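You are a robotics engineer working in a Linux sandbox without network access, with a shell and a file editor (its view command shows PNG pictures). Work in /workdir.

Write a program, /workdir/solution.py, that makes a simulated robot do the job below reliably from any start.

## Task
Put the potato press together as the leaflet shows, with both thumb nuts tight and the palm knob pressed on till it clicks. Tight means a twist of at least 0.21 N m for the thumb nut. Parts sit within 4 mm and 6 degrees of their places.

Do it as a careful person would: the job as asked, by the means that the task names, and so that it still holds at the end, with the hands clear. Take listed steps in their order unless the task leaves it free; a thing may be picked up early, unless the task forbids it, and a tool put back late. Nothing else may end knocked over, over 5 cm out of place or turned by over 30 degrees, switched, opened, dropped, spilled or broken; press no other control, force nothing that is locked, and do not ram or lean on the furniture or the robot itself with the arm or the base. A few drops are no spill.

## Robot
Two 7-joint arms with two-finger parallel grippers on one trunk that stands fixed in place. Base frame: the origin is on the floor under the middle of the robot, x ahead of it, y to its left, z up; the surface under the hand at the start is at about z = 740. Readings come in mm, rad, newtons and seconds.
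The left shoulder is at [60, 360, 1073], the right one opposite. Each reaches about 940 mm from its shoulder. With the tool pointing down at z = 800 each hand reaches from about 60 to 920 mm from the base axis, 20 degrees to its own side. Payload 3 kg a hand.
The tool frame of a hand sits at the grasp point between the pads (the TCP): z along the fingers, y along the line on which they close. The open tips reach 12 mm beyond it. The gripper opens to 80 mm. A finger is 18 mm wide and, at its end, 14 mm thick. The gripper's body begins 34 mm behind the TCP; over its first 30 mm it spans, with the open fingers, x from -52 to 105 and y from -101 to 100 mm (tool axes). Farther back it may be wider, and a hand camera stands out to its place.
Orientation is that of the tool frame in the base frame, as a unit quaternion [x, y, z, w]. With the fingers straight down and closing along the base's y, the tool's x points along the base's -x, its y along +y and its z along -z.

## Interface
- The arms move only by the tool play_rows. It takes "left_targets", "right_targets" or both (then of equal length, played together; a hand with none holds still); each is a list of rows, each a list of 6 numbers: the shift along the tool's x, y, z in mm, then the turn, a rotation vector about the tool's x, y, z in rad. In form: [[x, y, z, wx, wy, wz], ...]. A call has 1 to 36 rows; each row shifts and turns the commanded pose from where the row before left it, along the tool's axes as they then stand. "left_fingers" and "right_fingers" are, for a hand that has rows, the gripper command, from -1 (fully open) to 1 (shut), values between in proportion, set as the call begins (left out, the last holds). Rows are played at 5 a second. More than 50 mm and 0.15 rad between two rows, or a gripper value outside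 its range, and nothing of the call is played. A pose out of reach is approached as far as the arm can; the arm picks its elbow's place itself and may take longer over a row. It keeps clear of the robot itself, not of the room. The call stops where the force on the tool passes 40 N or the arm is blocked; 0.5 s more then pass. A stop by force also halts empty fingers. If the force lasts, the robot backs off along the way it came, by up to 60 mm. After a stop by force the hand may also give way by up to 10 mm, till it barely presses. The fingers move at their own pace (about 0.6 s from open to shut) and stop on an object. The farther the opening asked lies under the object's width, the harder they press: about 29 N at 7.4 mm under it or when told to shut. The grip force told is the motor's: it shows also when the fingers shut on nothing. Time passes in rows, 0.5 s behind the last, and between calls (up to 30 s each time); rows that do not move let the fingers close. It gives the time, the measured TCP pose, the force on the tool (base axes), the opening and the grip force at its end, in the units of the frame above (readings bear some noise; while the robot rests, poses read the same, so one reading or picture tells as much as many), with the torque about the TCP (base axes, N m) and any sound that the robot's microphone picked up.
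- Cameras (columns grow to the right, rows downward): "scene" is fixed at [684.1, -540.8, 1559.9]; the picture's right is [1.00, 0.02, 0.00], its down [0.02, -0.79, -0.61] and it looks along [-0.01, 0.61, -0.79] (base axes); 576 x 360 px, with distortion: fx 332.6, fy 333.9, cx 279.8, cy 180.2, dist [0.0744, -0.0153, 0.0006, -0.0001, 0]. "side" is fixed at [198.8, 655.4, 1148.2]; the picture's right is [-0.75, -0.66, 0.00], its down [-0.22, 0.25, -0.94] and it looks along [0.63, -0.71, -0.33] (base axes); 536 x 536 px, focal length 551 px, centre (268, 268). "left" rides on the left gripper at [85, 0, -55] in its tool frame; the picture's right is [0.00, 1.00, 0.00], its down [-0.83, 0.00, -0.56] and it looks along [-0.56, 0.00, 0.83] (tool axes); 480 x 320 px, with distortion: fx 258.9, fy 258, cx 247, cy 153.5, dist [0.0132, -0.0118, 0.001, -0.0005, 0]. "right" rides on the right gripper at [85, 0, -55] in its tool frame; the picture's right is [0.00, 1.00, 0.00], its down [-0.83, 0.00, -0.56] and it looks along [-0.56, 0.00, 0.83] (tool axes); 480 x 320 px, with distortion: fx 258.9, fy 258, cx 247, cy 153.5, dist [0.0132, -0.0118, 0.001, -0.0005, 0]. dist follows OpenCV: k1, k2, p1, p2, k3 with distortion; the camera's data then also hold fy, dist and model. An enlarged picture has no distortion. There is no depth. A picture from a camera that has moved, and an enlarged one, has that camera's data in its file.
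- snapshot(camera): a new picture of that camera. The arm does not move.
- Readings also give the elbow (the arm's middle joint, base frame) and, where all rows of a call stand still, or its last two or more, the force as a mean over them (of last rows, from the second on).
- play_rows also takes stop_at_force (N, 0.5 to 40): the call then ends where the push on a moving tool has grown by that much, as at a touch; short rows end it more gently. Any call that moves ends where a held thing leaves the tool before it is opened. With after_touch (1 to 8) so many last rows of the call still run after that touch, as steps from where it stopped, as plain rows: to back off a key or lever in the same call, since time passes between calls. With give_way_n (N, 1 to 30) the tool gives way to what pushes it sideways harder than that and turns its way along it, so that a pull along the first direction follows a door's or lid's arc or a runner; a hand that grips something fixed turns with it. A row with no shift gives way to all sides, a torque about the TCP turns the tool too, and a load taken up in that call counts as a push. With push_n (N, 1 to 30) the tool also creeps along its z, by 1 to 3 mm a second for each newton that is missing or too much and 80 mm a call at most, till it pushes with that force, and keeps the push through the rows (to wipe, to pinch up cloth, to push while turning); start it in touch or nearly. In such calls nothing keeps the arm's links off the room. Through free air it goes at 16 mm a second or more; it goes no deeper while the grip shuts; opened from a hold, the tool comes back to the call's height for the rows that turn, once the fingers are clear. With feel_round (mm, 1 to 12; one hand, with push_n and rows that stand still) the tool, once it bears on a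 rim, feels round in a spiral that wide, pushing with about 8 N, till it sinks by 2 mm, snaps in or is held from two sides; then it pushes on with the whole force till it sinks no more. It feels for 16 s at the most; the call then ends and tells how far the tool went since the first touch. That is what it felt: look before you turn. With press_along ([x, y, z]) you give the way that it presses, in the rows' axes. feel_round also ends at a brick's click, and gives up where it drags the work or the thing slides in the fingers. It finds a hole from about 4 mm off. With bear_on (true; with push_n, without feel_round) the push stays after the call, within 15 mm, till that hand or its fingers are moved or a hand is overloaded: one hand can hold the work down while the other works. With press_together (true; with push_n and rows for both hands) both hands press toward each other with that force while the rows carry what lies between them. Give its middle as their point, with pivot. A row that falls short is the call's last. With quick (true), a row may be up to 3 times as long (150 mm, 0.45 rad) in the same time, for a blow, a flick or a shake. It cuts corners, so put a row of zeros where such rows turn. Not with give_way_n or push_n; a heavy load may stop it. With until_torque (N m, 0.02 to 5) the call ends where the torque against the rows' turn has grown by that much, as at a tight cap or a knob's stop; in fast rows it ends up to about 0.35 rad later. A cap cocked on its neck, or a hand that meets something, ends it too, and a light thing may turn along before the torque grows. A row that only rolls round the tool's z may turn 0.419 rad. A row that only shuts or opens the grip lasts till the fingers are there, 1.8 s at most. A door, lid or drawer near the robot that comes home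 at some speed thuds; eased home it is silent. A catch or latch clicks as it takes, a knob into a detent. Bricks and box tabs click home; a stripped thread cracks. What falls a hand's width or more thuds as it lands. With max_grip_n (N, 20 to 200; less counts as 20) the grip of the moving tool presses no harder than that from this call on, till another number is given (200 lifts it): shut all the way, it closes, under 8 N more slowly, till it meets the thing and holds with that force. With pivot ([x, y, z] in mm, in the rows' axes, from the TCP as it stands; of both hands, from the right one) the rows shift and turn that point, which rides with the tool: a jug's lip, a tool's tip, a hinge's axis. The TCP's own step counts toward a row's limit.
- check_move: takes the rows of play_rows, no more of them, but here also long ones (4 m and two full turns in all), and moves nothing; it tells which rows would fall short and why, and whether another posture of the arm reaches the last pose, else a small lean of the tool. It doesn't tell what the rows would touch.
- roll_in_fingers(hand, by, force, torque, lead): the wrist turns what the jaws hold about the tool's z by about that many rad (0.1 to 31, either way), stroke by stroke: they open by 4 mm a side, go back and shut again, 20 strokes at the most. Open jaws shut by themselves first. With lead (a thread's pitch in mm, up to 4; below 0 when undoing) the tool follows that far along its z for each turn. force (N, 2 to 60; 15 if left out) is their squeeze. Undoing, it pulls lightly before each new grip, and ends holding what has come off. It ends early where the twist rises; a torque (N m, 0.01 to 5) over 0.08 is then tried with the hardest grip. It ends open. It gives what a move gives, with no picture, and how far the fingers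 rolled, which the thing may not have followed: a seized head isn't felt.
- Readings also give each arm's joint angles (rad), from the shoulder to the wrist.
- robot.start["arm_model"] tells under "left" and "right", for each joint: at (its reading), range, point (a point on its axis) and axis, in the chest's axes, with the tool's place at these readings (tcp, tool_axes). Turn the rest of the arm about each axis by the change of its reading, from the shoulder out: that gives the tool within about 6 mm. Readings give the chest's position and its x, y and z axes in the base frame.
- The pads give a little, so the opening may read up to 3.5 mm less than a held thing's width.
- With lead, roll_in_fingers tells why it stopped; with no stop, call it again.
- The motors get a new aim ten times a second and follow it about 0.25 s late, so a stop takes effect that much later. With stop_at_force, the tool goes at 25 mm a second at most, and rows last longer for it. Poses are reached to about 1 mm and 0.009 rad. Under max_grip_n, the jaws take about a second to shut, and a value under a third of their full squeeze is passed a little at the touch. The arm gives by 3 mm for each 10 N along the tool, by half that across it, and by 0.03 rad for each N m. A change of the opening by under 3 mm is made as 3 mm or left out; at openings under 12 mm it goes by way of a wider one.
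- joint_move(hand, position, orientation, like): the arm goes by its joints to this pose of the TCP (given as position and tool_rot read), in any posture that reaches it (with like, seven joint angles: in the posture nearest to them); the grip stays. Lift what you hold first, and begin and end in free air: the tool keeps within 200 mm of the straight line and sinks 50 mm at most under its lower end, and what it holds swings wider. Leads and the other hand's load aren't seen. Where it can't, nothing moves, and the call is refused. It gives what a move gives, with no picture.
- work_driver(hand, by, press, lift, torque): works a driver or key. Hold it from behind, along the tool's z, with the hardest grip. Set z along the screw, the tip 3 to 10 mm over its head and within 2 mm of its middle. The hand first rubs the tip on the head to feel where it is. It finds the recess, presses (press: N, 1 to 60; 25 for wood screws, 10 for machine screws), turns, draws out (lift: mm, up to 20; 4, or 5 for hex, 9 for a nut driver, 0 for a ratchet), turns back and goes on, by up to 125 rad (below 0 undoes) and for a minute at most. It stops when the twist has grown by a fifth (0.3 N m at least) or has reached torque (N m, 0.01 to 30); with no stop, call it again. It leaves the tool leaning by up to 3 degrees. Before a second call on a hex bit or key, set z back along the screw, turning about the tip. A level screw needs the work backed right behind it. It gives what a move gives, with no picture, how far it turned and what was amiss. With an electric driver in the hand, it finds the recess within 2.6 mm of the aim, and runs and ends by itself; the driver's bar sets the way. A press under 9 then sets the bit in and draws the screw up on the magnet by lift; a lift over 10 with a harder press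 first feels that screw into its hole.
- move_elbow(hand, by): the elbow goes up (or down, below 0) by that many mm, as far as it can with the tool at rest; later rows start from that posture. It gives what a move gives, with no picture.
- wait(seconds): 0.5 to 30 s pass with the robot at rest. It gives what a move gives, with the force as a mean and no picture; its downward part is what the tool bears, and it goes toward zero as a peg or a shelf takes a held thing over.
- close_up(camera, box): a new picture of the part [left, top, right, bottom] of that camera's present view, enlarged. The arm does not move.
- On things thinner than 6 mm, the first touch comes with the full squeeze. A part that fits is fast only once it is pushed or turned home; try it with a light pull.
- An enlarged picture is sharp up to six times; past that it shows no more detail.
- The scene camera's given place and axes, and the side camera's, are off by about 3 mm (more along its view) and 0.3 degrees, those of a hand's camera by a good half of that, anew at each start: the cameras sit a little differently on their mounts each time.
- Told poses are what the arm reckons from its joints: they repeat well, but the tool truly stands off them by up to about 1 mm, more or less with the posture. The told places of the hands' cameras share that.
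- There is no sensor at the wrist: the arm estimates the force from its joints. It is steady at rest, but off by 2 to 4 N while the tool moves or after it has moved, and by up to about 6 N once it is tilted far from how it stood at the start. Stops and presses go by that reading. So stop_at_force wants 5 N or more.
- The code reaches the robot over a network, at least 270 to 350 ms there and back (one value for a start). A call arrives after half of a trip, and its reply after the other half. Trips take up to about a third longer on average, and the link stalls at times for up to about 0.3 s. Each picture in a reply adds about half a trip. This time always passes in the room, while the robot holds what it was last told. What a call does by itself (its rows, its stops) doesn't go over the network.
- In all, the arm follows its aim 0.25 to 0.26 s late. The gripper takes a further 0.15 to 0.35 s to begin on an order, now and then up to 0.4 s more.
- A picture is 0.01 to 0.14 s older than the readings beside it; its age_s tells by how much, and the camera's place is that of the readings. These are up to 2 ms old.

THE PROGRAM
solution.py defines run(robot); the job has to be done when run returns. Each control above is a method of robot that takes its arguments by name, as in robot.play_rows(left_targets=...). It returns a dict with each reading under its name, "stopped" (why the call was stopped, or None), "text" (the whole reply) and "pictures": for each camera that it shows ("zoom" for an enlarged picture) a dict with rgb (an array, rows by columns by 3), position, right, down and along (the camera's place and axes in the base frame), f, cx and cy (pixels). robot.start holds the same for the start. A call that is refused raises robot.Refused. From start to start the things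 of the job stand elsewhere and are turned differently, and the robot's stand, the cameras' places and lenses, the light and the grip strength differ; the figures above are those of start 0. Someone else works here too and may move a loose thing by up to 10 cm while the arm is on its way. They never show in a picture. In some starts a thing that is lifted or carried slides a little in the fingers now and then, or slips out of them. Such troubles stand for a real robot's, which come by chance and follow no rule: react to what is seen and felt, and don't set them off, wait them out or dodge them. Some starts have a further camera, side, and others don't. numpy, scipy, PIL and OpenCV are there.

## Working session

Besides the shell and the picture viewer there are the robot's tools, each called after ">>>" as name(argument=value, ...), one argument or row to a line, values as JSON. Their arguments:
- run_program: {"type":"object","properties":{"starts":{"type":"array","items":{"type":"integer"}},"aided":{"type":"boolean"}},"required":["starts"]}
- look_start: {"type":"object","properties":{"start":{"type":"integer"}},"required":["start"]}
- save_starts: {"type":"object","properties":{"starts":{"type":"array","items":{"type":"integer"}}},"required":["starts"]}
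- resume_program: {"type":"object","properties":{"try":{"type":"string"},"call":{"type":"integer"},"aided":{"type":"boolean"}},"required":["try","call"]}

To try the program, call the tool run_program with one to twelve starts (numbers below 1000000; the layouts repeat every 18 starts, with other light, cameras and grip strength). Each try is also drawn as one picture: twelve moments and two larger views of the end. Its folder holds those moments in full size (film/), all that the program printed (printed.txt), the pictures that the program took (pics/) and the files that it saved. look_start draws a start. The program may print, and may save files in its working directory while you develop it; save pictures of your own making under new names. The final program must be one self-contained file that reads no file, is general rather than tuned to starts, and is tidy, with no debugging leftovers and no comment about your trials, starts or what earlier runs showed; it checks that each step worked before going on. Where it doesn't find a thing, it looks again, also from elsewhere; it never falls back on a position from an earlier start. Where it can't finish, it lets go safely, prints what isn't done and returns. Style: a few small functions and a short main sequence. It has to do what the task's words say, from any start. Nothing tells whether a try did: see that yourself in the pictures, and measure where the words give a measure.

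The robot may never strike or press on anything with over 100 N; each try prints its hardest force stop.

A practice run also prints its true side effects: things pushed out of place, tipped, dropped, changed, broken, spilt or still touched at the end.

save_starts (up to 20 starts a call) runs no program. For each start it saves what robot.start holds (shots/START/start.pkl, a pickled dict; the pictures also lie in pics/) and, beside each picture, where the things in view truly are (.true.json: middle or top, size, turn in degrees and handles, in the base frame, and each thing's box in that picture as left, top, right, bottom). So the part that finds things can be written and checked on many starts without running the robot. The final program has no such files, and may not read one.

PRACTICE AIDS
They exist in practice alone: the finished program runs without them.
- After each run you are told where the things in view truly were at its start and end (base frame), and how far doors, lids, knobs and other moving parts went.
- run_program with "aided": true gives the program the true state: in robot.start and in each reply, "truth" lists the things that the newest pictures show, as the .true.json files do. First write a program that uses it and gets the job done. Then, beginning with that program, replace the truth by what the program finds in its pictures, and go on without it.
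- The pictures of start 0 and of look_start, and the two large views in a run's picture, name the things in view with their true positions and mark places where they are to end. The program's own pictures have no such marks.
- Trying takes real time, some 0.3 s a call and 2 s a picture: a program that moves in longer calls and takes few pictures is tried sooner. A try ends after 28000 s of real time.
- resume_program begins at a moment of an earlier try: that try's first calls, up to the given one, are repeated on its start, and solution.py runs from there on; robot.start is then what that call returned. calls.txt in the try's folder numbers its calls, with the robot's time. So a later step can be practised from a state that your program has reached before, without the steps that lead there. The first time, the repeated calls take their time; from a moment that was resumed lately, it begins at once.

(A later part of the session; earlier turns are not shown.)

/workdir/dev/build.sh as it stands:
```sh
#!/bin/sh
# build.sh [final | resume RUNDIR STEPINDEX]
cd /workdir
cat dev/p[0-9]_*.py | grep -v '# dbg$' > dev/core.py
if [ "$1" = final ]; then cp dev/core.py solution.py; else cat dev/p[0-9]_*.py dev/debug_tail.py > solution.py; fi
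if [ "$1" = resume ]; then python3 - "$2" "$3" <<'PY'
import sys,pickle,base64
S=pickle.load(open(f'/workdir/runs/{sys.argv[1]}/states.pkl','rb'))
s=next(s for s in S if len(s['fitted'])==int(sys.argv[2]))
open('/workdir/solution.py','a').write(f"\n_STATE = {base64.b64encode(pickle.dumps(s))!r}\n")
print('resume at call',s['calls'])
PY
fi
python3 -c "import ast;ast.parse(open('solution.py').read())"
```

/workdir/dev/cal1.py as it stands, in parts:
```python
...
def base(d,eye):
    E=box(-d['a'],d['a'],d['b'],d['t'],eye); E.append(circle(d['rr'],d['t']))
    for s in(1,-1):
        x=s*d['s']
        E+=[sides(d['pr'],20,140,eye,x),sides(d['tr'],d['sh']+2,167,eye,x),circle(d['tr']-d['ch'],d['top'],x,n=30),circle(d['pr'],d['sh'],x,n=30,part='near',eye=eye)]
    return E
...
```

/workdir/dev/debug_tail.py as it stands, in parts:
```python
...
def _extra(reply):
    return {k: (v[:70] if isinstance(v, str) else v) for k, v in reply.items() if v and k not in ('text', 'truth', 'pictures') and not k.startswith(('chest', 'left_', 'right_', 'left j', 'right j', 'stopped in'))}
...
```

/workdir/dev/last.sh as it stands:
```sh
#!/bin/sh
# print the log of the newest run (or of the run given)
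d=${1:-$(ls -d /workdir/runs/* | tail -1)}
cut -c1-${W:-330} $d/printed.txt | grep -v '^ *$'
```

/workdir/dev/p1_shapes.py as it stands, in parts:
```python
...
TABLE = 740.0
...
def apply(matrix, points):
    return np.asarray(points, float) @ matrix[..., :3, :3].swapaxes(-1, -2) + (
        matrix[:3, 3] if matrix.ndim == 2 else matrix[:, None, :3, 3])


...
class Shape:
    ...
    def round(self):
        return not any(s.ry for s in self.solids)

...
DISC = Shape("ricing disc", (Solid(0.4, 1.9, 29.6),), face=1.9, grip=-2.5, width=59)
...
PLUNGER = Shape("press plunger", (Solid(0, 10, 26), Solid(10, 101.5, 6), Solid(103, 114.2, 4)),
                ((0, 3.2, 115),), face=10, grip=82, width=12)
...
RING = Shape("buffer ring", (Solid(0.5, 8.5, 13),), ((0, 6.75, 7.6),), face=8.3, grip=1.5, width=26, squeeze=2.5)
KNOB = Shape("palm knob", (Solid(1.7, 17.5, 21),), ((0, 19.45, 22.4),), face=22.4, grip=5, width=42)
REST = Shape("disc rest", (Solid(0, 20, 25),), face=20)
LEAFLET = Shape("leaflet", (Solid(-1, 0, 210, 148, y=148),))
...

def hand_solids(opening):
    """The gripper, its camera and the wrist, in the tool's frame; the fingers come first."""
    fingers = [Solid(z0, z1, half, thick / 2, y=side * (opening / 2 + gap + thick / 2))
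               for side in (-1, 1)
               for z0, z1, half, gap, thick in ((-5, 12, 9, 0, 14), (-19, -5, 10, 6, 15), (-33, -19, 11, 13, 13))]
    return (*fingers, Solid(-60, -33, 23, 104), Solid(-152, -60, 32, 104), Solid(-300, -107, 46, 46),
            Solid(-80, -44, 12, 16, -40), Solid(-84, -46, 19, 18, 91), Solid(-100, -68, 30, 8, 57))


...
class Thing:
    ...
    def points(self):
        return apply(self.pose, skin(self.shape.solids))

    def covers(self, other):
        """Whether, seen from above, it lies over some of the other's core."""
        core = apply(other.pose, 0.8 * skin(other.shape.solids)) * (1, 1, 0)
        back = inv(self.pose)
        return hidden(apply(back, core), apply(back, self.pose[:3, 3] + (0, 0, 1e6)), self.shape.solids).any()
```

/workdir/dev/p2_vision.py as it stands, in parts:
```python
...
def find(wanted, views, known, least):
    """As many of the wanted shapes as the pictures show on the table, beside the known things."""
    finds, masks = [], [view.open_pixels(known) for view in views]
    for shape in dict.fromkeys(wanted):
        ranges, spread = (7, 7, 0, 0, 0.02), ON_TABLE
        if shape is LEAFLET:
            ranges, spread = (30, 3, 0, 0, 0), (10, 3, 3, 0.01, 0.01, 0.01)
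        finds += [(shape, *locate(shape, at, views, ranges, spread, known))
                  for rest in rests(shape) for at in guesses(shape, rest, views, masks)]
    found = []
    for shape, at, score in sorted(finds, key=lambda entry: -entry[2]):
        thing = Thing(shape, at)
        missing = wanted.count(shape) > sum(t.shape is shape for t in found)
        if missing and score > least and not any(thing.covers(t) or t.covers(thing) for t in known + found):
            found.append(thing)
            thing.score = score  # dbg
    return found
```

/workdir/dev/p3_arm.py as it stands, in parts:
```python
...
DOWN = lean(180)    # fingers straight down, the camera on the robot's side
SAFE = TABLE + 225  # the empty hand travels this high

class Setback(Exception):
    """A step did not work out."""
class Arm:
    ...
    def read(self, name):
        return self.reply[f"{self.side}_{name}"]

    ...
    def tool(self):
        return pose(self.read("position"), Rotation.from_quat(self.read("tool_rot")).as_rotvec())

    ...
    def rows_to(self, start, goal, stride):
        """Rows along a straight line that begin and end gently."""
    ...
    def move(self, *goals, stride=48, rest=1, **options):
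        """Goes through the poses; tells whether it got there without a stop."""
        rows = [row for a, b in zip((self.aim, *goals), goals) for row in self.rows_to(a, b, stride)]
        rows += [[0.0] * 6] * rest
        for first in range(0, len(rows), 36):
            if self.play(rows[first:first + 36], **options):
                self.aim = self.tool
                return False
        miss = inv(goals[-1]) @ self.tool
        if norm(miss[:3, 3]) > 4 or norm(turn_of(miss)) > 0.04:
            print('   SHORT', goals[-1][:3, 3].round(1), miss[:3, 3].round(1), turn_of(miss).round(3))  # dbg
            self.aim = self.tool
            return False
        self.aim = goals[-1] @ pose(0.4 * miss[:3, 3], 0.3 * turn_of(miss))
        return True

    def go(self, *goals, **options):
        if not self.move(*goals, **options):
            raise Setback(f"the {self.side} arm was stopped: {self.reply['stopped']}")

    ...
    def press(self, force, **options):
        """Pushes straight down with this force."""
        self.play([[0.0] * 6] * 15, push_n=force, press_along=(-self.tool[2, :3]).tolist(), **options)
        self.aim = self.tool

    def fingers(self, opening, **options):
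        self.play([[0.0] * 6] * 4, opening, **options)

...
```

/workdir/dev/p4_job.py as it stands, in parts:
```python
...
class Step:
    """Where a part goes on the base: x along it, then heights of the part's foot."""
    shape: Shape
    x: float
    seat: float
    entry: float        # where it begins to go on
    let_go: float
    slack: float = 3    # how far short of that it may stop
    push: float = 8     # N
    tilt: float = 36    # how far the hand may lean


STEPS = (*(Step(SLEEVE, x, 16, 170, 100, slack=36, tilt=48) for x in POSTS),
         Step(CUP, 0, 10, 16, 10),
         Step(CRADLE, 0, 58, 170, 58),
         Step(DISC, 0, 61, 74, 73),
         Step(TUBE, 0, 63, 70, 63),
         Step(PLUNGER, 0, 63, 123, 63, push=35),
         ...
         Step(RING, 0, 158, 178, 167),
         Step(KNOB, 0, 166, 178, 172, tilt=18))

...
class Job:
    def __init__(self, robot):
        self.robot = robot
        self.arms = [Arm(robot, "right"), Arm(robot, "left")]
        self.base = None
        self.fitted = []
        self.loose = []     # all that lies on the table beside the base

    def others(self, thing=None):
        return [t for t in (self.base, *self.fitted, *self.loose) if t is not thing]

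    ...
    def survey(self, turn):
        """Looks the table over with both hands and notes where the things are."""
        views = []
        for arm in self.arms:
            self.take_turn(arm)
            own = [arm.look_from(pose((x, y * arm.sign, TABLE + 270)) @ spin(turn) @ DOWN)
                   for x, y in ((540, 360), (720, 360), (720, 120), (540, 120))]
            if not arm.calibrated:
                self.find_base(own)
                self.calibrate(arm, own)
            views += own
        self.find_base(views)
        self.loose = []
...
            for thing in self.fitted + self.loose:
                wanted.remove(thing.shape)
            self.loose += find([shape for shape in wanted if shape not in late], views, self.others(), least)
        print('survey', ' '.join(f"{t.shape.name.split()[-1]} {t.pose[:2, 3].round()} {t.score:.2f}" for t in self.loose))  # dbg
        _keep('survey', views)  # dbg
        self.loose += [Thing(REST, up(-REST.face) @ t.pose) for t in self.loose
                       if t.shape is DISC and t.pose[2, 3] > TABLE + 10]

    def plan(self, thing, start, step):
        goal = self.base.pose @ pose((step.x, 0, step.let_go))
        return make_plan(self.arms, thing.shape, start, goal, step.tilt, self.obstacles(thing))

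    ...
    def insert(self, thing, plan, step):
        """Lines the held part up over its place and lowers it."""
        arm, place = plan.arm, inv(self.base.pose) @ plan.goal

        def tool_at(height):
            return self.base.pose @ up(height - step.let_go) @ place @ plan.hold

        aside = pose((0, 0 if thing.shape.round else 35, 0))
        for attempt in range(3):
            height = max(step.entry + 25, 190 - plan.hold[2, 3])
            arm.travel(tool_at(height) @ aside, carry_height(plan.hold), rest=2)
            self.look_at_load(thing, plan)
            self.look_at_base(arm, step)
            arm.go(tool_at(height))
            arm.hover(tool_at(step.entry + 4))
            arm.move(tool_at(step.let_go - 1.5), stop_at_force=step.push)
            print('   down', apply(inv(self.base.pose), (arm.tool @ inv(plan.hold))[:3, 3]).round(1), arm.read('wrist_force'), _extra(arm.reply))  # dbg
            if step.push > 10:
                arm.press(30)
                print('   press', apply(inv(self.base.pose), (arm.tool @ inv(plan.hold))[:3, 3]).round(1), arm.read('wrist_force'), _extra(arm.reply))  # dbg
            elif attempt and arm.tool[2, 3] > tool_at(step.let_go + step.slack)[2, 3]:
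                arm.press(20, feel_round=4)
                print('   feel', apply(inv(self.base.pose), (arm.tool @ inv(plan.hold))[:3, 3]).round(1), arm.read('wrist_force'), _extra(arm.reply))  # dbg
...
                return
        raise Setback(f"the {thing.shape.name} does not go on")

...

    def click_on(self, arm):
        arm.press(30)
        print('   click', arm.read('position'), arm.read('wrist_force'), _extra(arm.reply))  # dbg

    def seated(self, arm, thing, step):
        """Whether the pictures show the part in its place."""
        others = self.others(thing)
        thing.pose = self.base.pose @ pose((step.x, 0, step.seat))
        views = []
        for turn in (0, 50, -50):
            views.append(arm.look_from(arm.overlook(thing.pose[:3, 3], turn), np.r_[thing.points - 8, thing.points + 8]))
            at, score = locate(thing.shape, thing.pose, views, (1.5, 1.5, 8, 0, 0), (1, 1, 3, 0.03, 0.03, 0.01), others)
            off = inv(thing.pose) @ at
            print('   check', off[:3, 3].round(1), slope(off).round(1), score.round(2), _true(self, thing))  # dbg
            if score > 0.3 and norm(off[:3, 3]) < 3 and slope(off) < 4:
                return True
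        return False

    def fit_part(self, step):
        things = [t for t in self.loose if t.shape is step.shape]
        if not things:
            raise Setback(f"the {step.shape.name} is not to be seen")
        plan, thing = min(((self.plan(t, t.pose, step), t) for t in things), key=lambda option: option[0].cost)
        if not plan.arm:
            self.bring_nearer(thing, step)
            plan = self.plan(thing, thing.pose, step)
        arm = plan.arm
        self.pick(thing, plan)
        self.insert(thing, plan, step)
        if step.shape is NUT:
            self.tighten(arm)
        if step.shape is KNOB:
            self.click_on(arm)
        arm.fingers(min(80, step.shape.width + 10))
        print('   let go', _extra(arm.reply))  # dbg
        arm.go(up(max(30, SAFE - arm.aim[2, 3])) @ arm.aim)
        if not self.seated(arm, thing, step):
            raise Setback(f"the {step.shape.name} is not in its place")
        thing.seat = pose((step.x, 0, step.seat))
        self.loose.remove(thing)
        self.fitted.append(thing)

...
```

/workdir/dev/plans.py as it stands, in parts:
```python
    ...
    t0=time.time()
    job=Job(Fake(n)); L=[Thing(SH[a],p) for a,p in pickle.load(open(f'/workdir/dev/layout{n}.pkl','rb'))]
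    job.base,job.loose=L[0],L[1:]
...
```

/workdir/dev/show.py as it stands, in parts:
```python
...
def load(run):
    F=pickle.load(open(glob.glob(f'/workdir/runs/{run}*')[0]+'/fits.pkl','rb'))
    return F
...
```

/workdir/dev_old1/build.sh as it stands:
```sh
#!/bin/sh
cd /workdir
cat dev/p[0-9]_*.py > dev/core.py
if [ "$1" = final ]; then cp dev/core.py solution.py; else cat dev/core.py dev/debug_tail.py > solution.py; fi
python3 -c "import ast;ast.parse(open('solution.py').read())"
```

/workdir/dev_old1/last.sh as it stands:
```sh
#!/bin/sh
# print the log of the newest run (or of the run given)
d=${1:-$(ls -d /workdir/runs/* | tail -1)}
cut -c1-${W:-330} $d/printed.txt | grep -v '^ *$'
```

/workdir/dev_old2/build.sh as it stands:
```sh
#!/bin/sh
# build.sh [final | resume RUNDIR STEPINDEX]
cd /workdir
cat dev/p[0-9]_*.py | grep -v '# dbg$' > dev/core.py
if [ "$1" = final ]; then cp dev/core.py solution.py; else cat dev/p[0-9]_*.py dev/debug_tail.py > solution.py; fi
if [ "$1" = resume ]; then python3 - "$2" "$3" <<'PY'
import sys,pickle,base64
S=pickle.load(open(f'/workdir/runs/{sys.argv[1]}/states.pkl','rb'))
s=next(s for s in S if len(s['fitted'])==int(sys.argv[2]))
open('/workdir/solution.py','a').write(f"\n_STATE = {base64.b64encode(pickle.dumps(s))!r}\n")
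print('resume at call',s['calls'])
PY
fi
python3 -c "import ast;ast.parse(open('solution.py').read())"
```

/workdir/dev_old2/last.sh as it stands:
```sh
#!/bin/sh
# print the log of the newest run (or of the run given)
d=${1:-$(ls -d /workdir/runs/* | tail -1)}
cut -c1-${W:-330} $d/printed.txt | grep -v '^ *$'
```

>>> run_program(
  starts=[36,38,39,40,41,42,43,44],
  aided=true,
)

```text
start 36: the program ran to its end; ended at 618 s after 273 calls; force stops 0; side effects: none; picture: runs/014_start36/film.png
truly, at the start (base frame, mm): press base middle [756.0, -17.0, 825.0], turned -93.0 degrees; mash cup middle [918.0, 254.0, 759.0], turned 116.0 degrees; spacer sleeve middle [826.0, 310.0, 761.0], turned -58.0 degrees; spacer sleeve middle [778.0, 251.0, 761.0], turned -17.0 degrees; hopper cradle middle [640.0, -5.0, 746.0], turned -92.0 degrees; ricing disc middle [679.0, 180.0, 761.0], turned -100.0 degrees; hopper tube middle [734.0, 335.0, 770.0], turned 166.0 degrees; press plunger middle [558.0, 280.0, 797.0], turned -28.0 degrees; bridge bar middle [539.0, 81.0, 746.0], turned -70.0 degrees; buffer ring middle [764.0, -192.0, 744.0], turned 172.0 degrees; thumb nut middle [555.0, -126.0, 747.0], turned 96.0 degrees; thumb nut middle [589.0, -263.0, 747.0], turned 53.0 degrees; palm knob middle [683.0, -296.0, 752.0], turned -140.0 degrees; disc rest middle [679.0, 180.0, 750.0], turned -100.0 degrees; rack rod middle [695.0, 413.0, 762.0], turned 0.0 degrees; rack rod middle [695.0, 446.0, 762.0], turned 0.0 degrees
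truly, at the end (base frame, mm): press base middle [756.0, -17.0, 825.0], turned -93.0 degrees; mash cup middle [756.0, -18.0, 769.0], turned 116.0 degrees; spacer sleeve middle [760.0, 53.0, 777.0], turned -134.0 degrees; spacer sleeve middle [752.0, -87.0, 777.0], turned -97.0 degrees; hopper cradle middle [756.0, -17.0, 804.0], turned -93.0 degrees; ricing disc middle [756.0, -16.0, 802.0], turned -108.0 degrees; hopper tube middle [757.0, -17.0, 833.0], turned 118.0 degrees; press plunger middle [757.0, -17.0, 861.0], turned -61.0 degrees; bridge bar middle [539.0, 81.0, 746.0], turned -70.0 degrees; buffer ring middle [764.0, -192.0, 744.0], turned 172.0 degrees; thumb nut middle [555.0, -126.0, 747.0], turned 96.0 degrees; thumb nut middle [589.0, -263.0, 747.0], turned 53.0 degrees; palm knob middle [683.0, -296.0, 752.0], turned -140.0 degrees; rack rod middle [695.0, 413.0, 762.0], turned 0.0 degrees; rack rod middle [695.0, 446.0, 762.0], turned 0.0 degrees; rack rod middle [695.0, 479.0, 762.0], turned 0.0 degrees

start 38: the program ran to its end; ended at 436 s after 182 calls; force stops 0; side effects: none; picture: runs/014_start38/film.png
truly, at the start (base frame, mm): press base middle [764.0, -66.0, 825.0], turned -93.0 degrees; mash cup middle [704.0, 145.0, 759.0], turned -137.0 degrees; spacer sleeve middle [555.0, 169.0, 761.0], turned 85.0 degrees; spacer sleeve middle [590.0, 337.0, 761.0], turned -8.0 degrees; hopper cradle middle [643.0, -5.0, 746.0], turned -84.0 degrees; ricing disc middle [636.0, 274.0, 761.0], turned -89.0 degrees; hopper tube middle [775.0, 275.0, 770.0], turned -105.0 degrees; press plunger middle [865.0, 259.0, 797.0], turned -65.0 degrees; bridge bar middle [555.0, -97.0, 746.0], turned -92.0 degrees;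 buffer ring middle [633.0, -225.0, 744.0], turned 39.0 degrees; thumb nut middle [620.0, -318.0, 747.0], turned -5.0 degrees; thumb nut middle [702.0, -214.0, 747.0], turned -65.0 degrees; palm knob middle [733.0, -304.0, 752.0], turned 96.0 degrees; disc rest middle [636.0, 274.0, 750.0], turned -89.0 degrees; rack rod middle [695.0, 413.0, 762.0], turned 0.0 degrees; rack rod middle [695.0, 446.0, 762.0], turned 0.0 degrees
truly, at the end (base frame, mm): press base middle [764.0, -69.0, 825.0], turned -87.0 degrees; mash cup middle [764.0, -69.0, 769.0], turned -124.0 degrees; spacer sleeve middle [767.0, -139.0, 777.0], turned 49.0 degrees; spacer sleeve middle [760.0, 1.0, 777.0], turned -25.0 degrees; hopper cradle middle [764.0, -69.0, 804.0], turned 93.0 degrees; ricing disc middle [636.0, 274.0, 761.0], turned -89.0 degrees; hopper tube middle [775.0, 275.0, 770.0], turned -105.0 degrees; press plunger middle [865.0, 259.0, 797.0], turned -65.0 degrees; bridge bar middle [555.0, -97.0, 746.0], turned -92.0 degrees; buffer ring middle [633.0, -225.0, 744.0], turned 39.0 degrees; thumb nut middle [620.0, -318.0, 747.0], turned -5.0 degrees; thumb nut middle [702.0, -214.0, 747.0], turned -65.0 degrees; palm knob middle [733.0, -304.0, 752.0], turned 96.0 degrees; rack rod middle [695.0, 413.0, 762.0], turned 0.0 degrees; rack rod middle [695.0, 446.0, 762.0], turned 0.0 degrees; disc rest middle [636.0, 274.0, 750.0], turned -89.0 degrees

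start 39: the program ran to its end; ended at 505 s after 227 calls; force stops 0; side effects: none; picture: runs/014_start39/film.png
truly, at the start (base frame, mm): press base middle [765.0, -20.0, 825.0], turned -90.0 degrees; mash cup middle [748.0, 131.0, 759.0], turned 1.0 degrees; spacer sleeve middle [930.0, 253.0, 761.0], turned -4.0 degrees; spacer sleeve middle [573.0, 345.0, 761.0], turned 4.0 degrees; hopper cradle middle [636.0, -7.0, 746.0], turned -78.0 degrees; ricing disc middle [699.0, 263.0, 761.0], turned -84.0 degrees; hopper tube middle [587.0, 204.0, 770.0], turned -58.0 degrees; press plunger middle [770.0, -191.0, 797.0], turned -78.0 degrees; bridge bar middle [542.0, -2.0, 746.0], turned 93.0 degrees; buffer ring middle [699.0, -298.0, 744.0], turned -159.0 degrees; thumb nut middle [697.0, -166.0, 747.0], turned 99.0 degrees; thumb nut middle [788.0, -318.0, 747.0], turned 40.0 degrees; palm knob middle [546.0, -243.0, 752.0], turned 153.0 degrees; disc rest middle [699.0, 263.0, 750.0], turned -84.0 degrees; rack rod middle [695.0, 413.0, 762.0], turned 0.0 degrees; rack rod middle [695.0, 446.0, 762.0], turned 0.0 degrees
truly, at the end (base frame, mm): press base middle [765.0, -20.0, 825.0], turned -90.0 degrees; mash cup middle [765.0, -19.0, 770.0], turned -9.0 degrees; spacer sleeve middle [766.0, 50.0, 777.0], turned -15.0 degrees; spacer sleeve middle [765.0, -90.0, 777.0], turned -15.0 degrees; hopper cradle middle [765.0, -21.0, 804.0], turned 90.0 degrees; ricing disc middle [766.0, -20.0, 802.0], turned -134.0 degrees; hopper tube middle [765.0, -22.0, 833.0], turned -57.0 degrees; press plunger middle [766.0, -22.0, 861.0], turned -68.0 degrees; bridge bar middle [542.0, -2.0, 746.0], turned 93.0 degrees; buffer ring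 middle [699.0, -298.0, 744.0], turned -159.0 degrees; thumb nut middle [697.0, -166.0, 747.0], turned 99.0 degrees; thumb nut middle [788.0, -318.0, 747.0], turned 40.0 degrees; palm knob middle [546.0, -243.0, 752.0], turned 153.0 degrees; rack rod middle [695.0, 413.0, 762.0], turned 0.0 degrees; rack rod middle [695.0, 446.0, 762.0], turned 0.0 degrees; rack rod middle [695.0, 479.0, 762.0], turned 0.0 degrees

start 40: the program ran to its end; ended at 562 s after 255 calls; force stops 0; side effects: none; picture: runs/014_start40/film.png
truly, at the start (base frame, mm): press base middle [696.0, 67.0, 825.0], turned 176.0 degrees; mash cup middle [595.0, 428.0, 759.0], turned 165.0 degrees; spacer sleeve middle [620.0, 163.0, 761.0], turned -26.0 degrees; spacer sleeve middle [716.0, 165.0, 761.0], turned -118.0 degrees; hopper cradle middle [664.0, -103.0, 746.0], turned 0.0 degrees; ricing disc middle [559.0, 330.0, 761.0], turned -113.0 degrees; hopper tube middle [707.0, 270.0, 770.0], turned 172.0 degrees; press plunger middle [524.0, 214.0, 797.0], turned -17.0 degrees; bridge bar middle [536.0, 60.0, 746.0], turned -96.0 degrees; buffer ring middle [720.0, -182.0, 744.0], turned 5.0 degrees; thumb nut middle [794.0, -209.0, 747.0], turned 29.0 degrees; thumb nut middle [659.0, -255.0, 747.0], turned 40.0 degrees; palm knob middle [552.0, -202.0, 752.0], turned 70.0 degrees; disc rest middle [559.0, 330.0, 750.0], turned -113.0 degrees; rack rod middle [695.0, 513.0, 762.0], turned 0.0 degrees; rack rod middle [695.0, 546.0, 762.0], turned 0.0 degrees
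truly, at the end (base frame, mm): press base middle [696.0, 67.0, 825.0], turned 176.0 degrees; mash cup middle [696.0, 67.0, 769.0], turned 146.0 degrees; spacer sleeve middle [765.0, 61.0, 777.0], turned 8.0 degrees; spacer sleeve middle [626.0, 73.0, 777.0], turned -132.0 degrees; hopper cradle middle [697.0, 67.0, 804.0], turned -4.0 degrees; ricing disc middle [696.0, 68.0, 802.0], turned -107.0 degrees; hopper tube middle [697.0, 68.0, 834.0], turned 158.0 degrees; press plunger middle [697.0, 68.0, 861.0], turned -26.0 degrees; bridge bar middle [536.0, 60.0, 746.0], turned -96.0 degrees; buffer ring middle [720.0, -182.0, 744.0], turned 5.0 degrees; thumb nut middle [794.0, -209.0, 747.0], turned 29.0 degrees; thumb nut middle [659.0, -255.0, 747.0], turned 40.0 degrees; palm knob middle [552.0, -202.0, 752.0], turned 70.0 degrees; disc rest middle [559.0, 330.0, 750.0], turned -113.0 degrees; rack rod middle [695.0, 513.0, 762.0], turned 0.0 degrees; rack rod middle [695.0, 546.0, 762.0], turned 0.0 degrees

start 41: the program ran to its end; ended at 534 s after 238 calls; force stops 0; side effects: none; picture: runs/014_start41/film.png
truly, at the start (base frame, mm): press base middle [769.0, -42.0, 825.0], turned -90.0 degrees; mash cup middle [596.0, 198.0, 759.0], turned -158.0 degrees; spacer sleeve middle [802.0, 277.0, 761.0], turned 6.0 degrees; spacer sleeve middle [932.0, 257.0, 761.0], turned 95.0 degrees; hopper cradle middle [570.0, 78.0, 746.0], turned -178.0 degrees; ricing disc middle [680.0, 250.0, 761.0], turned -90.0 degrees; hopper tube middle [555.0, 330.0, 770.0], turned 93.0 degrees; press plunger middle [757.0, 200.0, 797.0], turned -166.0 degrees; bridge bar middle [570.0, -112.0, 746.0], turned -53.0 degrees; buffer ring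 middle [735.0, -182.0, 744.0], turned -94.0 degrees; thumb nut middle [707.0, -339.0, 747.0], turned 156.0 degrees; thumb nut middle [618.0, -356.0, 747.0], turned -82.0 degrees; palm knob middle [708.0, -248.0, 752.0], turned -168.0 degrees; disc rest middle [680.0, 250.0, 750.0], turned -90.0 degrees; rack rod middle [695.0, 413.0, 762.0], turned 0.0 degrees; rack rod middle [695.0, 446.0, 762.0], turned 0.0 degrees
truly, at the end (base frame, mm): press base middle [769.0, -42.0, 825.0], turned -90.0 degrees; mash cup middle [769.0, -43.0, 769.0], turned -163.0 degrees; spacer sleeve middle [768.0, -112.0, 777.0], turned 21.0 degrees; spacer sleeve middle [770.0, 28.0, 777.0], turned 92.0 degrees; hopper cradle middle [769.0, -42.0, 804.0], turned 90.0 degrees; ricing disc middle [769.0, -42.0, 802.0], turned -145.0 degrees; hopper tube middle [770.0, -41.0, 834.0], turned 47.0 degrees; press plunger middle [770.0, -41.0, 861.0], turned 169.0 degrees; bridge bar middle [570.0, -112.0, 746.0], turned -53.0 degrees; buffer ring middle [735.0, -182.0, 744.0], turned -94.0 degrees; thumb nut middle [707.0, -339.0, 747.0], turned 156.0 degrees; thumb nut middle [618.0, -356.0, 747.0], turned -82.0 degrees; palm knob middle [708.0, -248.0, 752.0], turned -168.0 degrees; rack rod middle [695.0, 413.0, 762.0], turned 0.0 degrees; rack rod middle [695.0, 446.0, 762.0], turned 0.0 degrees; rack rod middle [695.0, 479.0, 762.0], turned 0.0 degrees

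start 42: the program ran to its end; ended at 505 s after 227 calls; force stops 0; side effects: none; picture: runs/014_start42/film.png
truly, at the start (base frame, mm): press base middle [764.0, -7.0, 825.0], turned -87.0 degrees; mash cup middle [801.0, 302.0, 759.0], turned -77.0 degrees; spacer sleeve middle [598.0, 257.0, 761.0], turned -115.0 degrees; spacer sleeve middle [648.0, 283.0, 761.0], turned 49.0 degrees; hopper cradle middle [638.0, 5.0, 746.0], turned -88.0 degrees; ricing disc middle [711.0, 258.0, 761.0], turned -87.0 degrees; hopper tube middle [760.0, 154.0, 770.0], turned -131.0 degrees; press plunger middle [631.0, 154.0, 797.0], turned -102.0 degrees; bridge bar middle [539.0, 23.0, 746.0], turned 71.0 degrees; buffer ring middle [648.0, -341.0, 744.0], turned -81.0 degrees; thumb nut middle [812.0, -330.0, 747.0], turned -7.0 degrees; thumb nut middle [600.0, -228.0, 747.0], turned 131.0 degrees; palm knob middle [708.0, -303.0, 752.0], turned 35.0 degrees; disc rest middle [711.0, 258.0, 750.0], turned -87.0 degrees; rack rod middle [695.0, 413.0, 762.0], turned 0.0 degrees; rack rod middle [695.0, 446.0, 762.0], turned 0.0 degrees
truly, at the end (base frame, mm): press base middle [764.0, -7.0, 825.0], turned -87.0 degrees; mash cup middle [764.0, -7.0, 769.0], turned -114.0 degrees; spacer sleeve middle [768.0, -77.0, 777.0], turned -150.0 degrees; spacer sleeve middle [761.0, 63.0, 777.0], turned 42.0 degrees; hopper cradle middle [765.0, -7.0, 804.0], turned -87.0 degrees; ricing disc middle [765.0, -7.0, 802.0], turned -99.0 degrees; hopper tube middle [765.0, -7.0, 833.0], turned -158.0 degrees; press plunger middle [766.0, -7.0, 861.0], turned -113.0 degrees; bridge bar middle [539.0, 23.0, 746.0], turned 71.0 degrees; buffer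 ring middle [648.0, -341.0, 744.0], turned -81.0 degrees; thumb nut middle [812.0, -330.0, 747.0], turned -7.0 degrees; thumb nut middle [600.0, -228.0, 747.0], turned 131.0 degrees; palm knob middle [708.0, -303.0, 752.0], turned 35.0 degrees; rack rod middle [695.0, 413.0, 762.0], turned 0.0 degrees; rack rod middle [695.0, 446.0, 762.0], turned 0.0 degrees; rack rod middle [695.0, 479.0, 762.0], turned 0.0 degrees

start 43: the program ran to its end; ended at 570 s after 254 calls; force stops 0; side effects: none; picture: runs/014_start43/film.png
truly, at the start (base frame, mm): press base middle [757.0, 72.0, 825.0], turned -86.0 degrees; mash cup middle [730.0, 267.0, 759.0], turned -76.0 degrees; spacer sleeve middle [592.0, -54.0, 761.0], turned 8.0 degrees; spacer sleeve middle [545.0, 304.0, 761.0], turned 13.0 degrees; hopper cradle middle [637.0, 80.0, 746.0], turned -90.0 degrees; ricing disc middle [689.0, 398.0, 761.0], turned -92.0 degrees; hopper tube middle [847.0, 361.0, 770.0], turned 13.0 degrees; press plunger middle [597.0, 393.0, 797.0], turned 32.0 degrees; bridge bar middle [551.0, 88.0, 746.0], turned -99.0 degrees; buffer ring middle [772.0, -246.0, 744.0], turned -101.0 degrees; thumb nut middle [695.0, -193.0, 747.0], turned 117.0 degrees; thumb nut middle [693.0, -104.0, 747.0], turned -9.0 degrees; palm knob middle [547.0, -229.0, 752.0], turned -31.0 degrees; disc rest middle [689.0, 398.0, 750.0], turned -92.0 degrees; rack rod middle [695.0, 513.0, 762.0], turned 0.0 degrees; rack rod middle [695.0, 546.0, 762.0], turned 0.0 degrees
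truly, at the end (base frame, mm): press base middle [757.0, 72.0, 825.0], turned -86.0 degrees; mash cup middle [756.0, 72.0, 769.0], turned -64.0 degrees; spacer sleeve middle [762.0, 2.0, 777.0], turned 1.0 degrees; spacer sleeve middle [752.0, 142.0, 777.0], turned -33.0 degrees; hopper cradle middle [757.0, 72.0, 804.0], turned -86.0 degrees; ricing disc middle [757.0, 72.0, 802.0], turned -99.0 degrees; hopper tube middle [757.0, 72.0, 834.0], turned -28.0 degrees; press plunger middle [758.0, 72.0, 861.0], turned 6.0 degrees; bridge bar middle [551.0, 88.0, 746.0], turned -99.0 degrees; buffer ring middle [772.0, -246.0, 744.0], turned -101.0 degrees; thumb nut middle [695.0, -193.0, 747.0], turned 117.0 degrees; thumb nut middle [693.0, -104.0, 747.0], turned -9.0 degrees; palm knob middle [547.0, -229.0, 752.0], turned -31.0 degrees; disc rest middle [689.0, 398.0, 750.0], turned -92.0 degrees; rack rod middle [695.0, 513.0, 762.0], turned 0.0 degrees; rack rod middle [695.0, 546.0, 762.0], turned 0.0 degrees

start 44: the program ran to its end; ended at 532 s after 235 calls; force stops 1, the hardest at 40 N; side effects: none; picture: runs/014_start44/film.png
truly, at the start (base frame, mm): press base middle [764.0, -27.0, 825.0], turned -92.0 degrees; mash cup middle [766.0, 339.0, 759.0], turned 117.0 degrees; spacer sleeve middle [734.0, 237.0, 761.0], turned 115.0 degrees; spacer sleeve middle [634.0, 201.0, 761.0], turned -72.0 degrees; hopper cradle middle [632.0, 36.0, 746.0], turned -98.0 degrees; ricing disc middle [575.0, 251.0, 761.0], turned -89.0 degrees; hopper tube middle [862.0, 306.0, 770.0], turned -168.0 degrees; press plunger middle [628.0, 337.0, 797.0], turned -87.0 degrees; bridge bar middle [533.0, -26.0, 746.0], turned 83.0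 degrees; buffer ring middle [587.0, -101.0, 744.0], turned -91.0 degrees; thumb nut middle [660.0, -337.0, 747.0], turned -149.0 degrees; thumb nut middle [548.0, -309.0, 747.0], turned -109.0 degrees; palm knob middle [745.0, 143.0, 752.0], turned -91.0 degrees; notched plate middle [546.0, 700.0, 772.0], turned -90.0 degrees; plate holder middle [570.0, 700.0, 749.0], turned -90.0 degrees; notched plate middle [594.0, 700.0, 772.0], turned -90.0 degrees
truly, at the end (base frame, mm): press base middle [764.0, -27.0, 825.0], turned -92.0 degrees; mash cup middle [764.0, -27.0, 769.0], turned 65.0 degrees; spacer sleeve middle [766.0, 43.0, 777.0], turned 95.0 degrees; spacer sleeve middle [761.0, -96.0, 777.0], turned -99.0 degrees; hopper cradle middle [765.0, -27.0, 804.0], turned -92.0 degrees; ricing disc middle [764.0, -27.0, 802.0], turned -116.0 degrees; hopper tube middle [765.0, -26.0, 834.0], turned 140.0 degrees; press plunger middle [765.0, -26.0, 861.0], turned -112.0 degrees; bridge bar middle [533.0, -26.0, 746.0], turned 83.0 degrees; buffer ring middle [587.0, -101.0, 744.0], turned -91.0 degrees; thumb nut middle [660.0, -337.0, 747.0], turned -149.0 degrees; thumb nut middle [548.0, -309.0, 747.0], turned -109.0 degrees; palm knob middle [745.0, 143.0, 752.0], turned -91.0 degrees; disc rest middle [575.0, 251.0, 750.0], turned -89.0 degrees; rack rod middle [695.0, 413.0, 762.0], turned 0.0 degrees; rack rod middle [695.0, 446.0, 762.0], turned 0.0 degrees
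```

```bash
cd /workdir; W=200 dev/last.sh runs/014_start39 | grep -v '^   !! truth' | sed -n '/^ricing/,$p' | head -40; echo; W=220 dev/last.sh runs/014_start38 | sed -n '/^mash/,$p' | head -50; grep -a -h -B3 -A1 '^the.*stopped' runs/014_start44/printed.txt | cut -c1-250
```

```text
ricing disc 0 time 264.8 call 113
   pick left [699.4 263.1 769.5] -15.0 tilt -6.0 cost 15.3
   seen [ 1.1  -0.51 -0.  ] 0.72 [ 0.1  0.7  0.   1.9 -0.   0.4 -0.1]
   grip 57.6 29.9 [ 0.65 -0.09  0.23] 0.73 bias [ 0.2  0.1 -0.1] [-0.2  0.1  0. ]
   held [-1.68  0.02  0.6 ] [-0.  -0.3 -0. ] 0.7 57.6 #30 true [-1.0, 0.0] z -1 tilt 0
   base [765.95 -20.65 740.49] 89.93 0.17 0.65
   down [ 0.3 -0.7 74.8] [0.5, 0.7, -0.6] {'stopped': 'stopped in row 2 (left hand): the force on the tool changed by as much', 'time': 294.2}
   let go {'time': 296.2}
   check [-1.  -2.  -2.3] 0.4 0.99 #32 true [0.0, 1.0] z -0 tilt 0
   check [-0.4 -1.3 -1.4] 1.0 0.99 #33 true [0.0, 1.0] z -0 tilt 0
hopper tube 0 time 306.0 call 134
   pick right [587.6 203.  795.6] 65.0 tilt -12.0 cost 5.8
   seen [-0.38  0.16  0.  ] 0.7 [ 0.6  1.   0.3  1.4 -0.3  0.7 -0.2]
   grip 59.4 29.8 [ 0.77 -0.59  0.04] 0.65 bias [ 0.1  0.1 -0. ] [ 0.1 -0.   0. ]
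   held [ 0.03 -0.02 -0.03] [-0.  0. -0.] 0.71 59.4 #37 true [-0.0, 0.0] z -1 tilt 0
   base [765.37 -20.59 740.45] 90.06 0.13 0.7
   down [ 0.3 -0.  62.8] [-0.9, -0.9, 6.9] {'time': 340.4}
   let go {'time': 342.5}
   check [-0.9  0.8 -0.2] 0.8 0.81 #39 true [-1.0, -0.0] z -0 tilt 0
press plunger 0 time 348.1 call 153
   pick right [ 770.4 -192.4  835.6] 35.0 tilt -12.0 cost 4.5
   seen [ 0.07  1.1  -0.  ] 0.55 [ 0.1  0.7  0.2  1.6 -0.   0.6 -0.4]
   grip 12.0 29.9 [ 1.17 -0.49 -0.01] 0.53 bias [ 1.1 -0.2 -3.2] [-0.3  1.4 -0. ]
   held [ 0.17 -0.13 -0.64] [-0.1  0.8 -0. ] 0.71 12.0 #43 true [-1.0, -1.0] z -0 tilt 0
   base [765.48 -20.56 740.3 ] 89.97 0.09 0.61
   SHORT [762.9 -22.4 897.8] [-2.8 -0.1 -9. ] [ 0.004 -0.008  0.002]
   down [ 0.8 -1.4 70.9] [-1.3, -0.9, 15.0] {'time': 375.8}
   press [ 2.6 -3.6 62. ] [-3.7, 0.6, 29.5] {'time': 379.6}
   let go {'time': 382.4}
   SHORT [765.2 -20.3 965. ] [ 6.4  0.7 17.3] [-0.004  0.009  0.   ]
the right arm was stopped: None
   !! at 384.1 call 169 [('right', [763.0, -21.0, 947.0], 21.9, {'time': 384.1}), ('left', [430.0, 420.0, 1060.0], 79.8, {'time': 316.1})]
survey leaflet [843. -20.] 0.97 bar [542.  -3.] 0.91 nut [ 697. -167.] 0.89 nut [ 788. -319.] 0.88 knob [ 547. -244.] 0.85 ring [ 699. -299.] 0.76 rest [699. 255.] 0.55
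the press plunger is not to be seen
   !! at 426.3 call 193 [('right', [430.0, -420.0, 1060.0], 79.8, {'time': 412.1}), ('left', [540.0, 120.0, 1010.0], 79.8, {'time': 426.3})]
survey leaflet [844. -20.] 0.96 bar [542.  -2.] 0.91 nut [ 697. -167.] 0.84 knob [ 547. -243.] 0.80 nut [ 788. -318.] 0.77 ring [ 699. -298.] 0.79 rest [697. 270.] 0.54
the press plunger is not to be seen
   !! at 481.9 call 219 [('right', [430.0, -420.0, 1060.0], 79.8, {'time': 467.7}), ('left', [540.0, 121.0, 1010.0], 79.8, {'time': 481.9})]
Not fitted: press plunger, bridge bar, thumb nut, thumb nut, buffer ring, palm knob

mash cup 0 time 187.3 call 77
   relay [540. 120. 740.]
   pick left [703.4 144.5 774. ] -60.0 tilt -0.0 cost 3.1
   seen [-0.2  -0.31  0.  ] 0.82 [ 0.3  0.8  0.1  1.7 -0.1  0.7 -0.7]
   grip 58.2 42.2 [-0.08 -0.39  0.22] 0.76 bias [ 0.1 -0.  -0.1] [-0. -0.  0.]
   held [ 0.02 -0.03 -0.03] [-0.1  0.   0. ] 0.7 58.2 #17 true [1.0, -0.0] z -0 tilt 0
   pick right [540. 120. 774.] 65.0 tilt -0.0 cost 6.4
   seen [ 1.93  0.81 -0.  ] 0.74 [ 0.5  0.8  0.3  1.7 -0.3  0.7 -0.2]
   grip 59.2 42.5 [-0.07  0.81  0.13] 0.76 bias [ 0.2 -0.  -0.1] [ 0.  -0.2  0. ]
   held [ 0.01 -0.01 -0.03] [-0.1 -0.   0. ] 0.71 59.2 #21 true [-0.0, -1.0] z -1 tilt 0
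   base [764.58 -65.94 740.14] 87.06 0.06 0.73
   down [0.3 0.1 9.6] [2.7, -2.7, 0.9] {'time': 256.7}
   let go {'time': 258.5}
   check [-0.2 -0.4  0. ] 0.2 0.93 #23 true [0.0, -0.0] z -0 tilt 0
hopper cradle 0 time 264.0 call 109
   pick right [642.5  -5.2 753.5] -44.0 tilt -0.0 cost 8.5
   seen [ 1.16  0.58 -0.  ] 0.76 [ 0.6  0.8 -0.   1.6  0.   0.7  1.3]
   grip 73.3 41.8 [-0.09  0.99 -0.05] 0.76 bias [-0.1 -0.1  0.2] [0.1 0.5 0.5]
   held [0.13 0.26 0.07] [-0.2  0.3  0.5] 0.73 73.3 #27 true [0.0, 0.0] z -0 tilt 0
   base [764.57 -66.32 740.09] 87.11 0.05 0.76
   down [ -0.4   0.6 135.2] [-1.6, -4.1, -3.2] {'stopped': 'stopped in row 2 (right hand): the force on the tool changed by as muc', 'time': 293.7}
the right arm was stopped: stopped in row 4 (right hand): the held thing left the tool; the commanded pose is now the measured one
   !! at 295.3 call 124 [('right', [763.0, -69.0, 954.0], 23.2, {'stopped': 'stopped in row 4 (right hand): the held thing left the tool; the comma', 'time': 295.3}), ('left', [430.0, 421.0, 1060.0], 74.2, {'time': 227.8
   !! truth [('base', [764.0, -69.0, 825.0], 0), ('cup', [764.0, -69.0, 769.0], 0), ('sleeve', [767.0, -139.0, 777.0], 0), ('sleeve', [760.0, 1.0, 777.0], 0), ('cradle', [764.0, -69.0, 804.0], 0), ('disc', [636.0, 274.0,
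survey bar [555. -97.] 0.92 nut [ 620. -318.] 0.91 nut [ 703. -214.] 0.89 leaflet [839. -21.] 0.85 knob [ 734. -304.] 0.82 tube [775. 274.] 0.74 disc [636. 274.] 0.85 ring [ 634. -225.] 0.73 rest [859. 255.] 0.54
the hopper cradle is not to be seen
   !! at 338.5 call 148 [('right', [430.0, -421.0, 1060.0], 79.5, {'time': 324.3}), ('left', [540.0, 119.0, 1010.0], 80.0, {'time': 338.5})]
   !! truth [('base', [764.0, -69.0, 825.0], 0), ('cup', [764.0, -69.0, 769.0], 0), ('sleeve', [767.0, -139.0, 777.0], 0), ('sleeve', [760.0, 1.0, 777.0], 0), ('cradle', [764.0, -69.0, 804.0], 0), ('disc', [636.0, 274.0,
survey bar [555. -97.] 0.91 nut [ 702. -213.] 0.85 leaflet [839. -20.] 0.84 knob [ 734. -304.] 0.82 nut [ 620. -317.] 0.79 tube [775. 275.] 0.69 disc [636. 273.] 0.96 ring [ 633. -225.] 0.72 rest [859. 257.] 0.55
the hopper cradle is not to be seen
   !! at 404.6 call 174 [('right', [430.0, -420.0, 1060.0], 79.5, {'time': 390.4}), ('left', [540.0, 120.0, 1010.0], 80.0, {'time': 404.6})]
   !! truth [('base', [764.0, -69.0, 825.0], 0), ('cup', [764.0, -69.0, 769.0], 0), ('sleeve', [767.0, -139.0, 777.0], 0), ('sleeve', [760.0, 1.0, 777.0], 0), ('cradle', [764.0, -69.0, 804.0], 0), ('disc', [636.0, 274.0,
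Not fitted: hopper cradle, ricing disc, hopper tube, press plunger, bridge bar, thumb nut, thumb nut, buffer ring, palm knob
   press [-3.3 -5.7 63.6] [0.3, -1.1, 29.1] {'time': 398.0, 'stops so far': '1, the hardest at 40 N'}
   let go {'time': 400.6, 'stops so far': '1, the hardest at 40 N'}
   SHORT [764.8 -25.5 965. ] [10.9 -0.9 20.3] [ 0.008  0.021 -0.004]
the left arm was stopped: None
   !! at 402.4 call 175 [('right', [430.0, -420.0, 1060.0], 80.0, {'time': 327.5, 'stops so far': '1, the hardest at 40 N'}), ('left', [762.0, -24.0, 942.0], 21.8, {'time': 402.4, 'stops so far': '1, the hardest at 40 N'})]
```

```bash
cd /workdir; cat > dev/ed.py <<'E'
def sub(path, a, b):
    path='/workdir/dev/'+{'1':'p1_shapes.py','2':'p2_vision.py','3':'p3_arm.py','4':'p4_job.py'}.get(str(path),str(path))
    s=open(path).read(); assert s.count(a)==1, (path,s.count(a),a); open(path,'w').write(s.replace(a,b))
def between(path, a, b, new):
    path='/workdir/dev/'+{'1':'p1_shapes.py','2':'p2_vision.py','3':'p3_arm.py','4':'p4_job.py'}.get(str(path),str(path))
    s=open(path).read(); i=s.index(a); j=s.index(b,i) if b else len(s); open(path,'w').write(s[:i]+new+s[j:])
E
cd dev; python3 - <<'E'
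from ed import *
between(1,'    def covers(self, other):',None,'''    def overlaps(self, other):
        """Whether some of the other's core lies within it."""
        core = apply(inv(self.pose), other.points + 0.2 * (other.points.mean(0) - other.points))
        return any((depth_in(s, core) > 0).any() for s in self.shape.solids)
''')
sub(1,'def hand_solids(','''def depth_in(solid, points):
    """How deep the points lie in the solid; below 0, how far they are from it."""
    s = solid
    local = np.abs(points - (s.x, s.y, (s.z0 + s.z1) / 2))
    across = local[:, :2] - (s.rx, s.ry) if s.ry else norm(local[:, :2], axis=1) - s.rx
    beyond = np.c_[across, local[:, 2] - (s.z1 - s.z0) / 2]
    return -norm(np.maximum(beyond, 0), axis=1) - np.minimum(beyond.max(1), 0)


def hand_solids(''')
sub(2,'thing.covers(t) or t.covers(thing)','thing.overlaps(t) or t.overlaps(thing)')
sub(3,'''        rows = [row for a, b in zip((self.aim, *goals), goals) for row in self.rows_to(a, b, stride)]
        rows += [[0.0] * 6] * rest
''','''        rows = [row for a, b in zip((self.aim, *goals), goals) for row in self.rows_to(a, b, stride) + [STILL]]
        rows += [STILL] * (rest - 1)
''')
sub(3,'SAFE = TABLE','STILL = [0.0] * 6\nSAFE = TABLE')
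sub(3,'''        if not self.move(*goals, **options):
            raise''','''        if not self.move(*goals, **options) and (self.reply["stopped"] or not self.move(goals[-1], **options)):
            raise''')
sub(3,'[[0.0] * 6] * 15','[STILL] * 15'); sub(3,'[[0.0] * 6] * 4','[STILL] * 4')
sub(4,'''    push: float = 8     # N
''','''    push: bool = False  # a tight fit
''')
sub(4,'push=35','push=True'); sub(4,'172, tilt=18','166, push=True, tilt=18')
sub(4,'''        self.loose = []
        for late, least in (((DISC, REST, RING, PLUNGER), 0.6), ((), 0.4)):
            wanted = [LEAFLET, REST] + [step.shape for step in STEPS]
''','''        self.loose = [t for t in self.loose if t.shape is REST]
        for late, least in (((DISC, RING, PLUNGER), 0.6), ((), 0.4)):
            wanted = [LEAFLET] + [t.shape for t in self.loose if t.shape is REST] + [step.shape for step in STEPS]
''')
sub(4,'{t.score:.2f}','{getattr(t, \'score\', 0):.2f}')
between(4,'            arm.move(tool_at(step.let_go - 1.5)','        raise Setback(f"the {thing.shape.name} does not go on")','''            for force in (28,) if step.push else (8, 14):
                arm.move(tool_at(step.let_go - (30 if step.push else 1.5)), stop_at_force=force)
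                print('   down', apply(inv(self.base.pose), (arm.tool @ inv(plan.hold))[:3, 3]).round(1), arm.read('wrist_force'), _extra(arm.reply))  # dbg
                if arm.tool[2, 3] < tool_at(step.let_go + step.slack)[2, 3]:
                    return
            if attempt:
                arm.press(15, feel_round=4)
                print('   feel', apply(inv(self.base.pose), (arm.tool @ inv(plan.hold))[:3, 3]).round(1), arm.read('wrist_force'), _extra(arm.reply))  # dbg
                if arm.tool[2, 3] < tool_at(step.let_go + step.slack)[2, 3]:
                    return
''')
between(4,'    def click_on','    def seated','')
sub(4,'''        if step.shape is KNOB:
            self.click_on(arm)
''','')
E
cd ..; dev/build.sh resume 014_start40 6; python3 - <<'E'
import pickle
for s in (36,39,40,41,42,43,44):
    print(s,[(len(x['fitted']),x['calls']) for x in pickle.load(open(f'/workdir/runs/014_start{s}/states.pkl','rb'))][-2:])
E
```

```text
resume at call 179
36 [(5, 177), (6, 197)]
39 [(5, 134), (6, 153)]
40 [(5, 159), (6, 179)]
41 [(5, 141), (6, 161)]
42 [(5, 131), (6, 151)]
43 [(5, 158), (6, 178)]
44 [(5, 137), (6, 159)]
```

```bash
cd /workdir; dev/build.sh
```

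```text
(no output)
```

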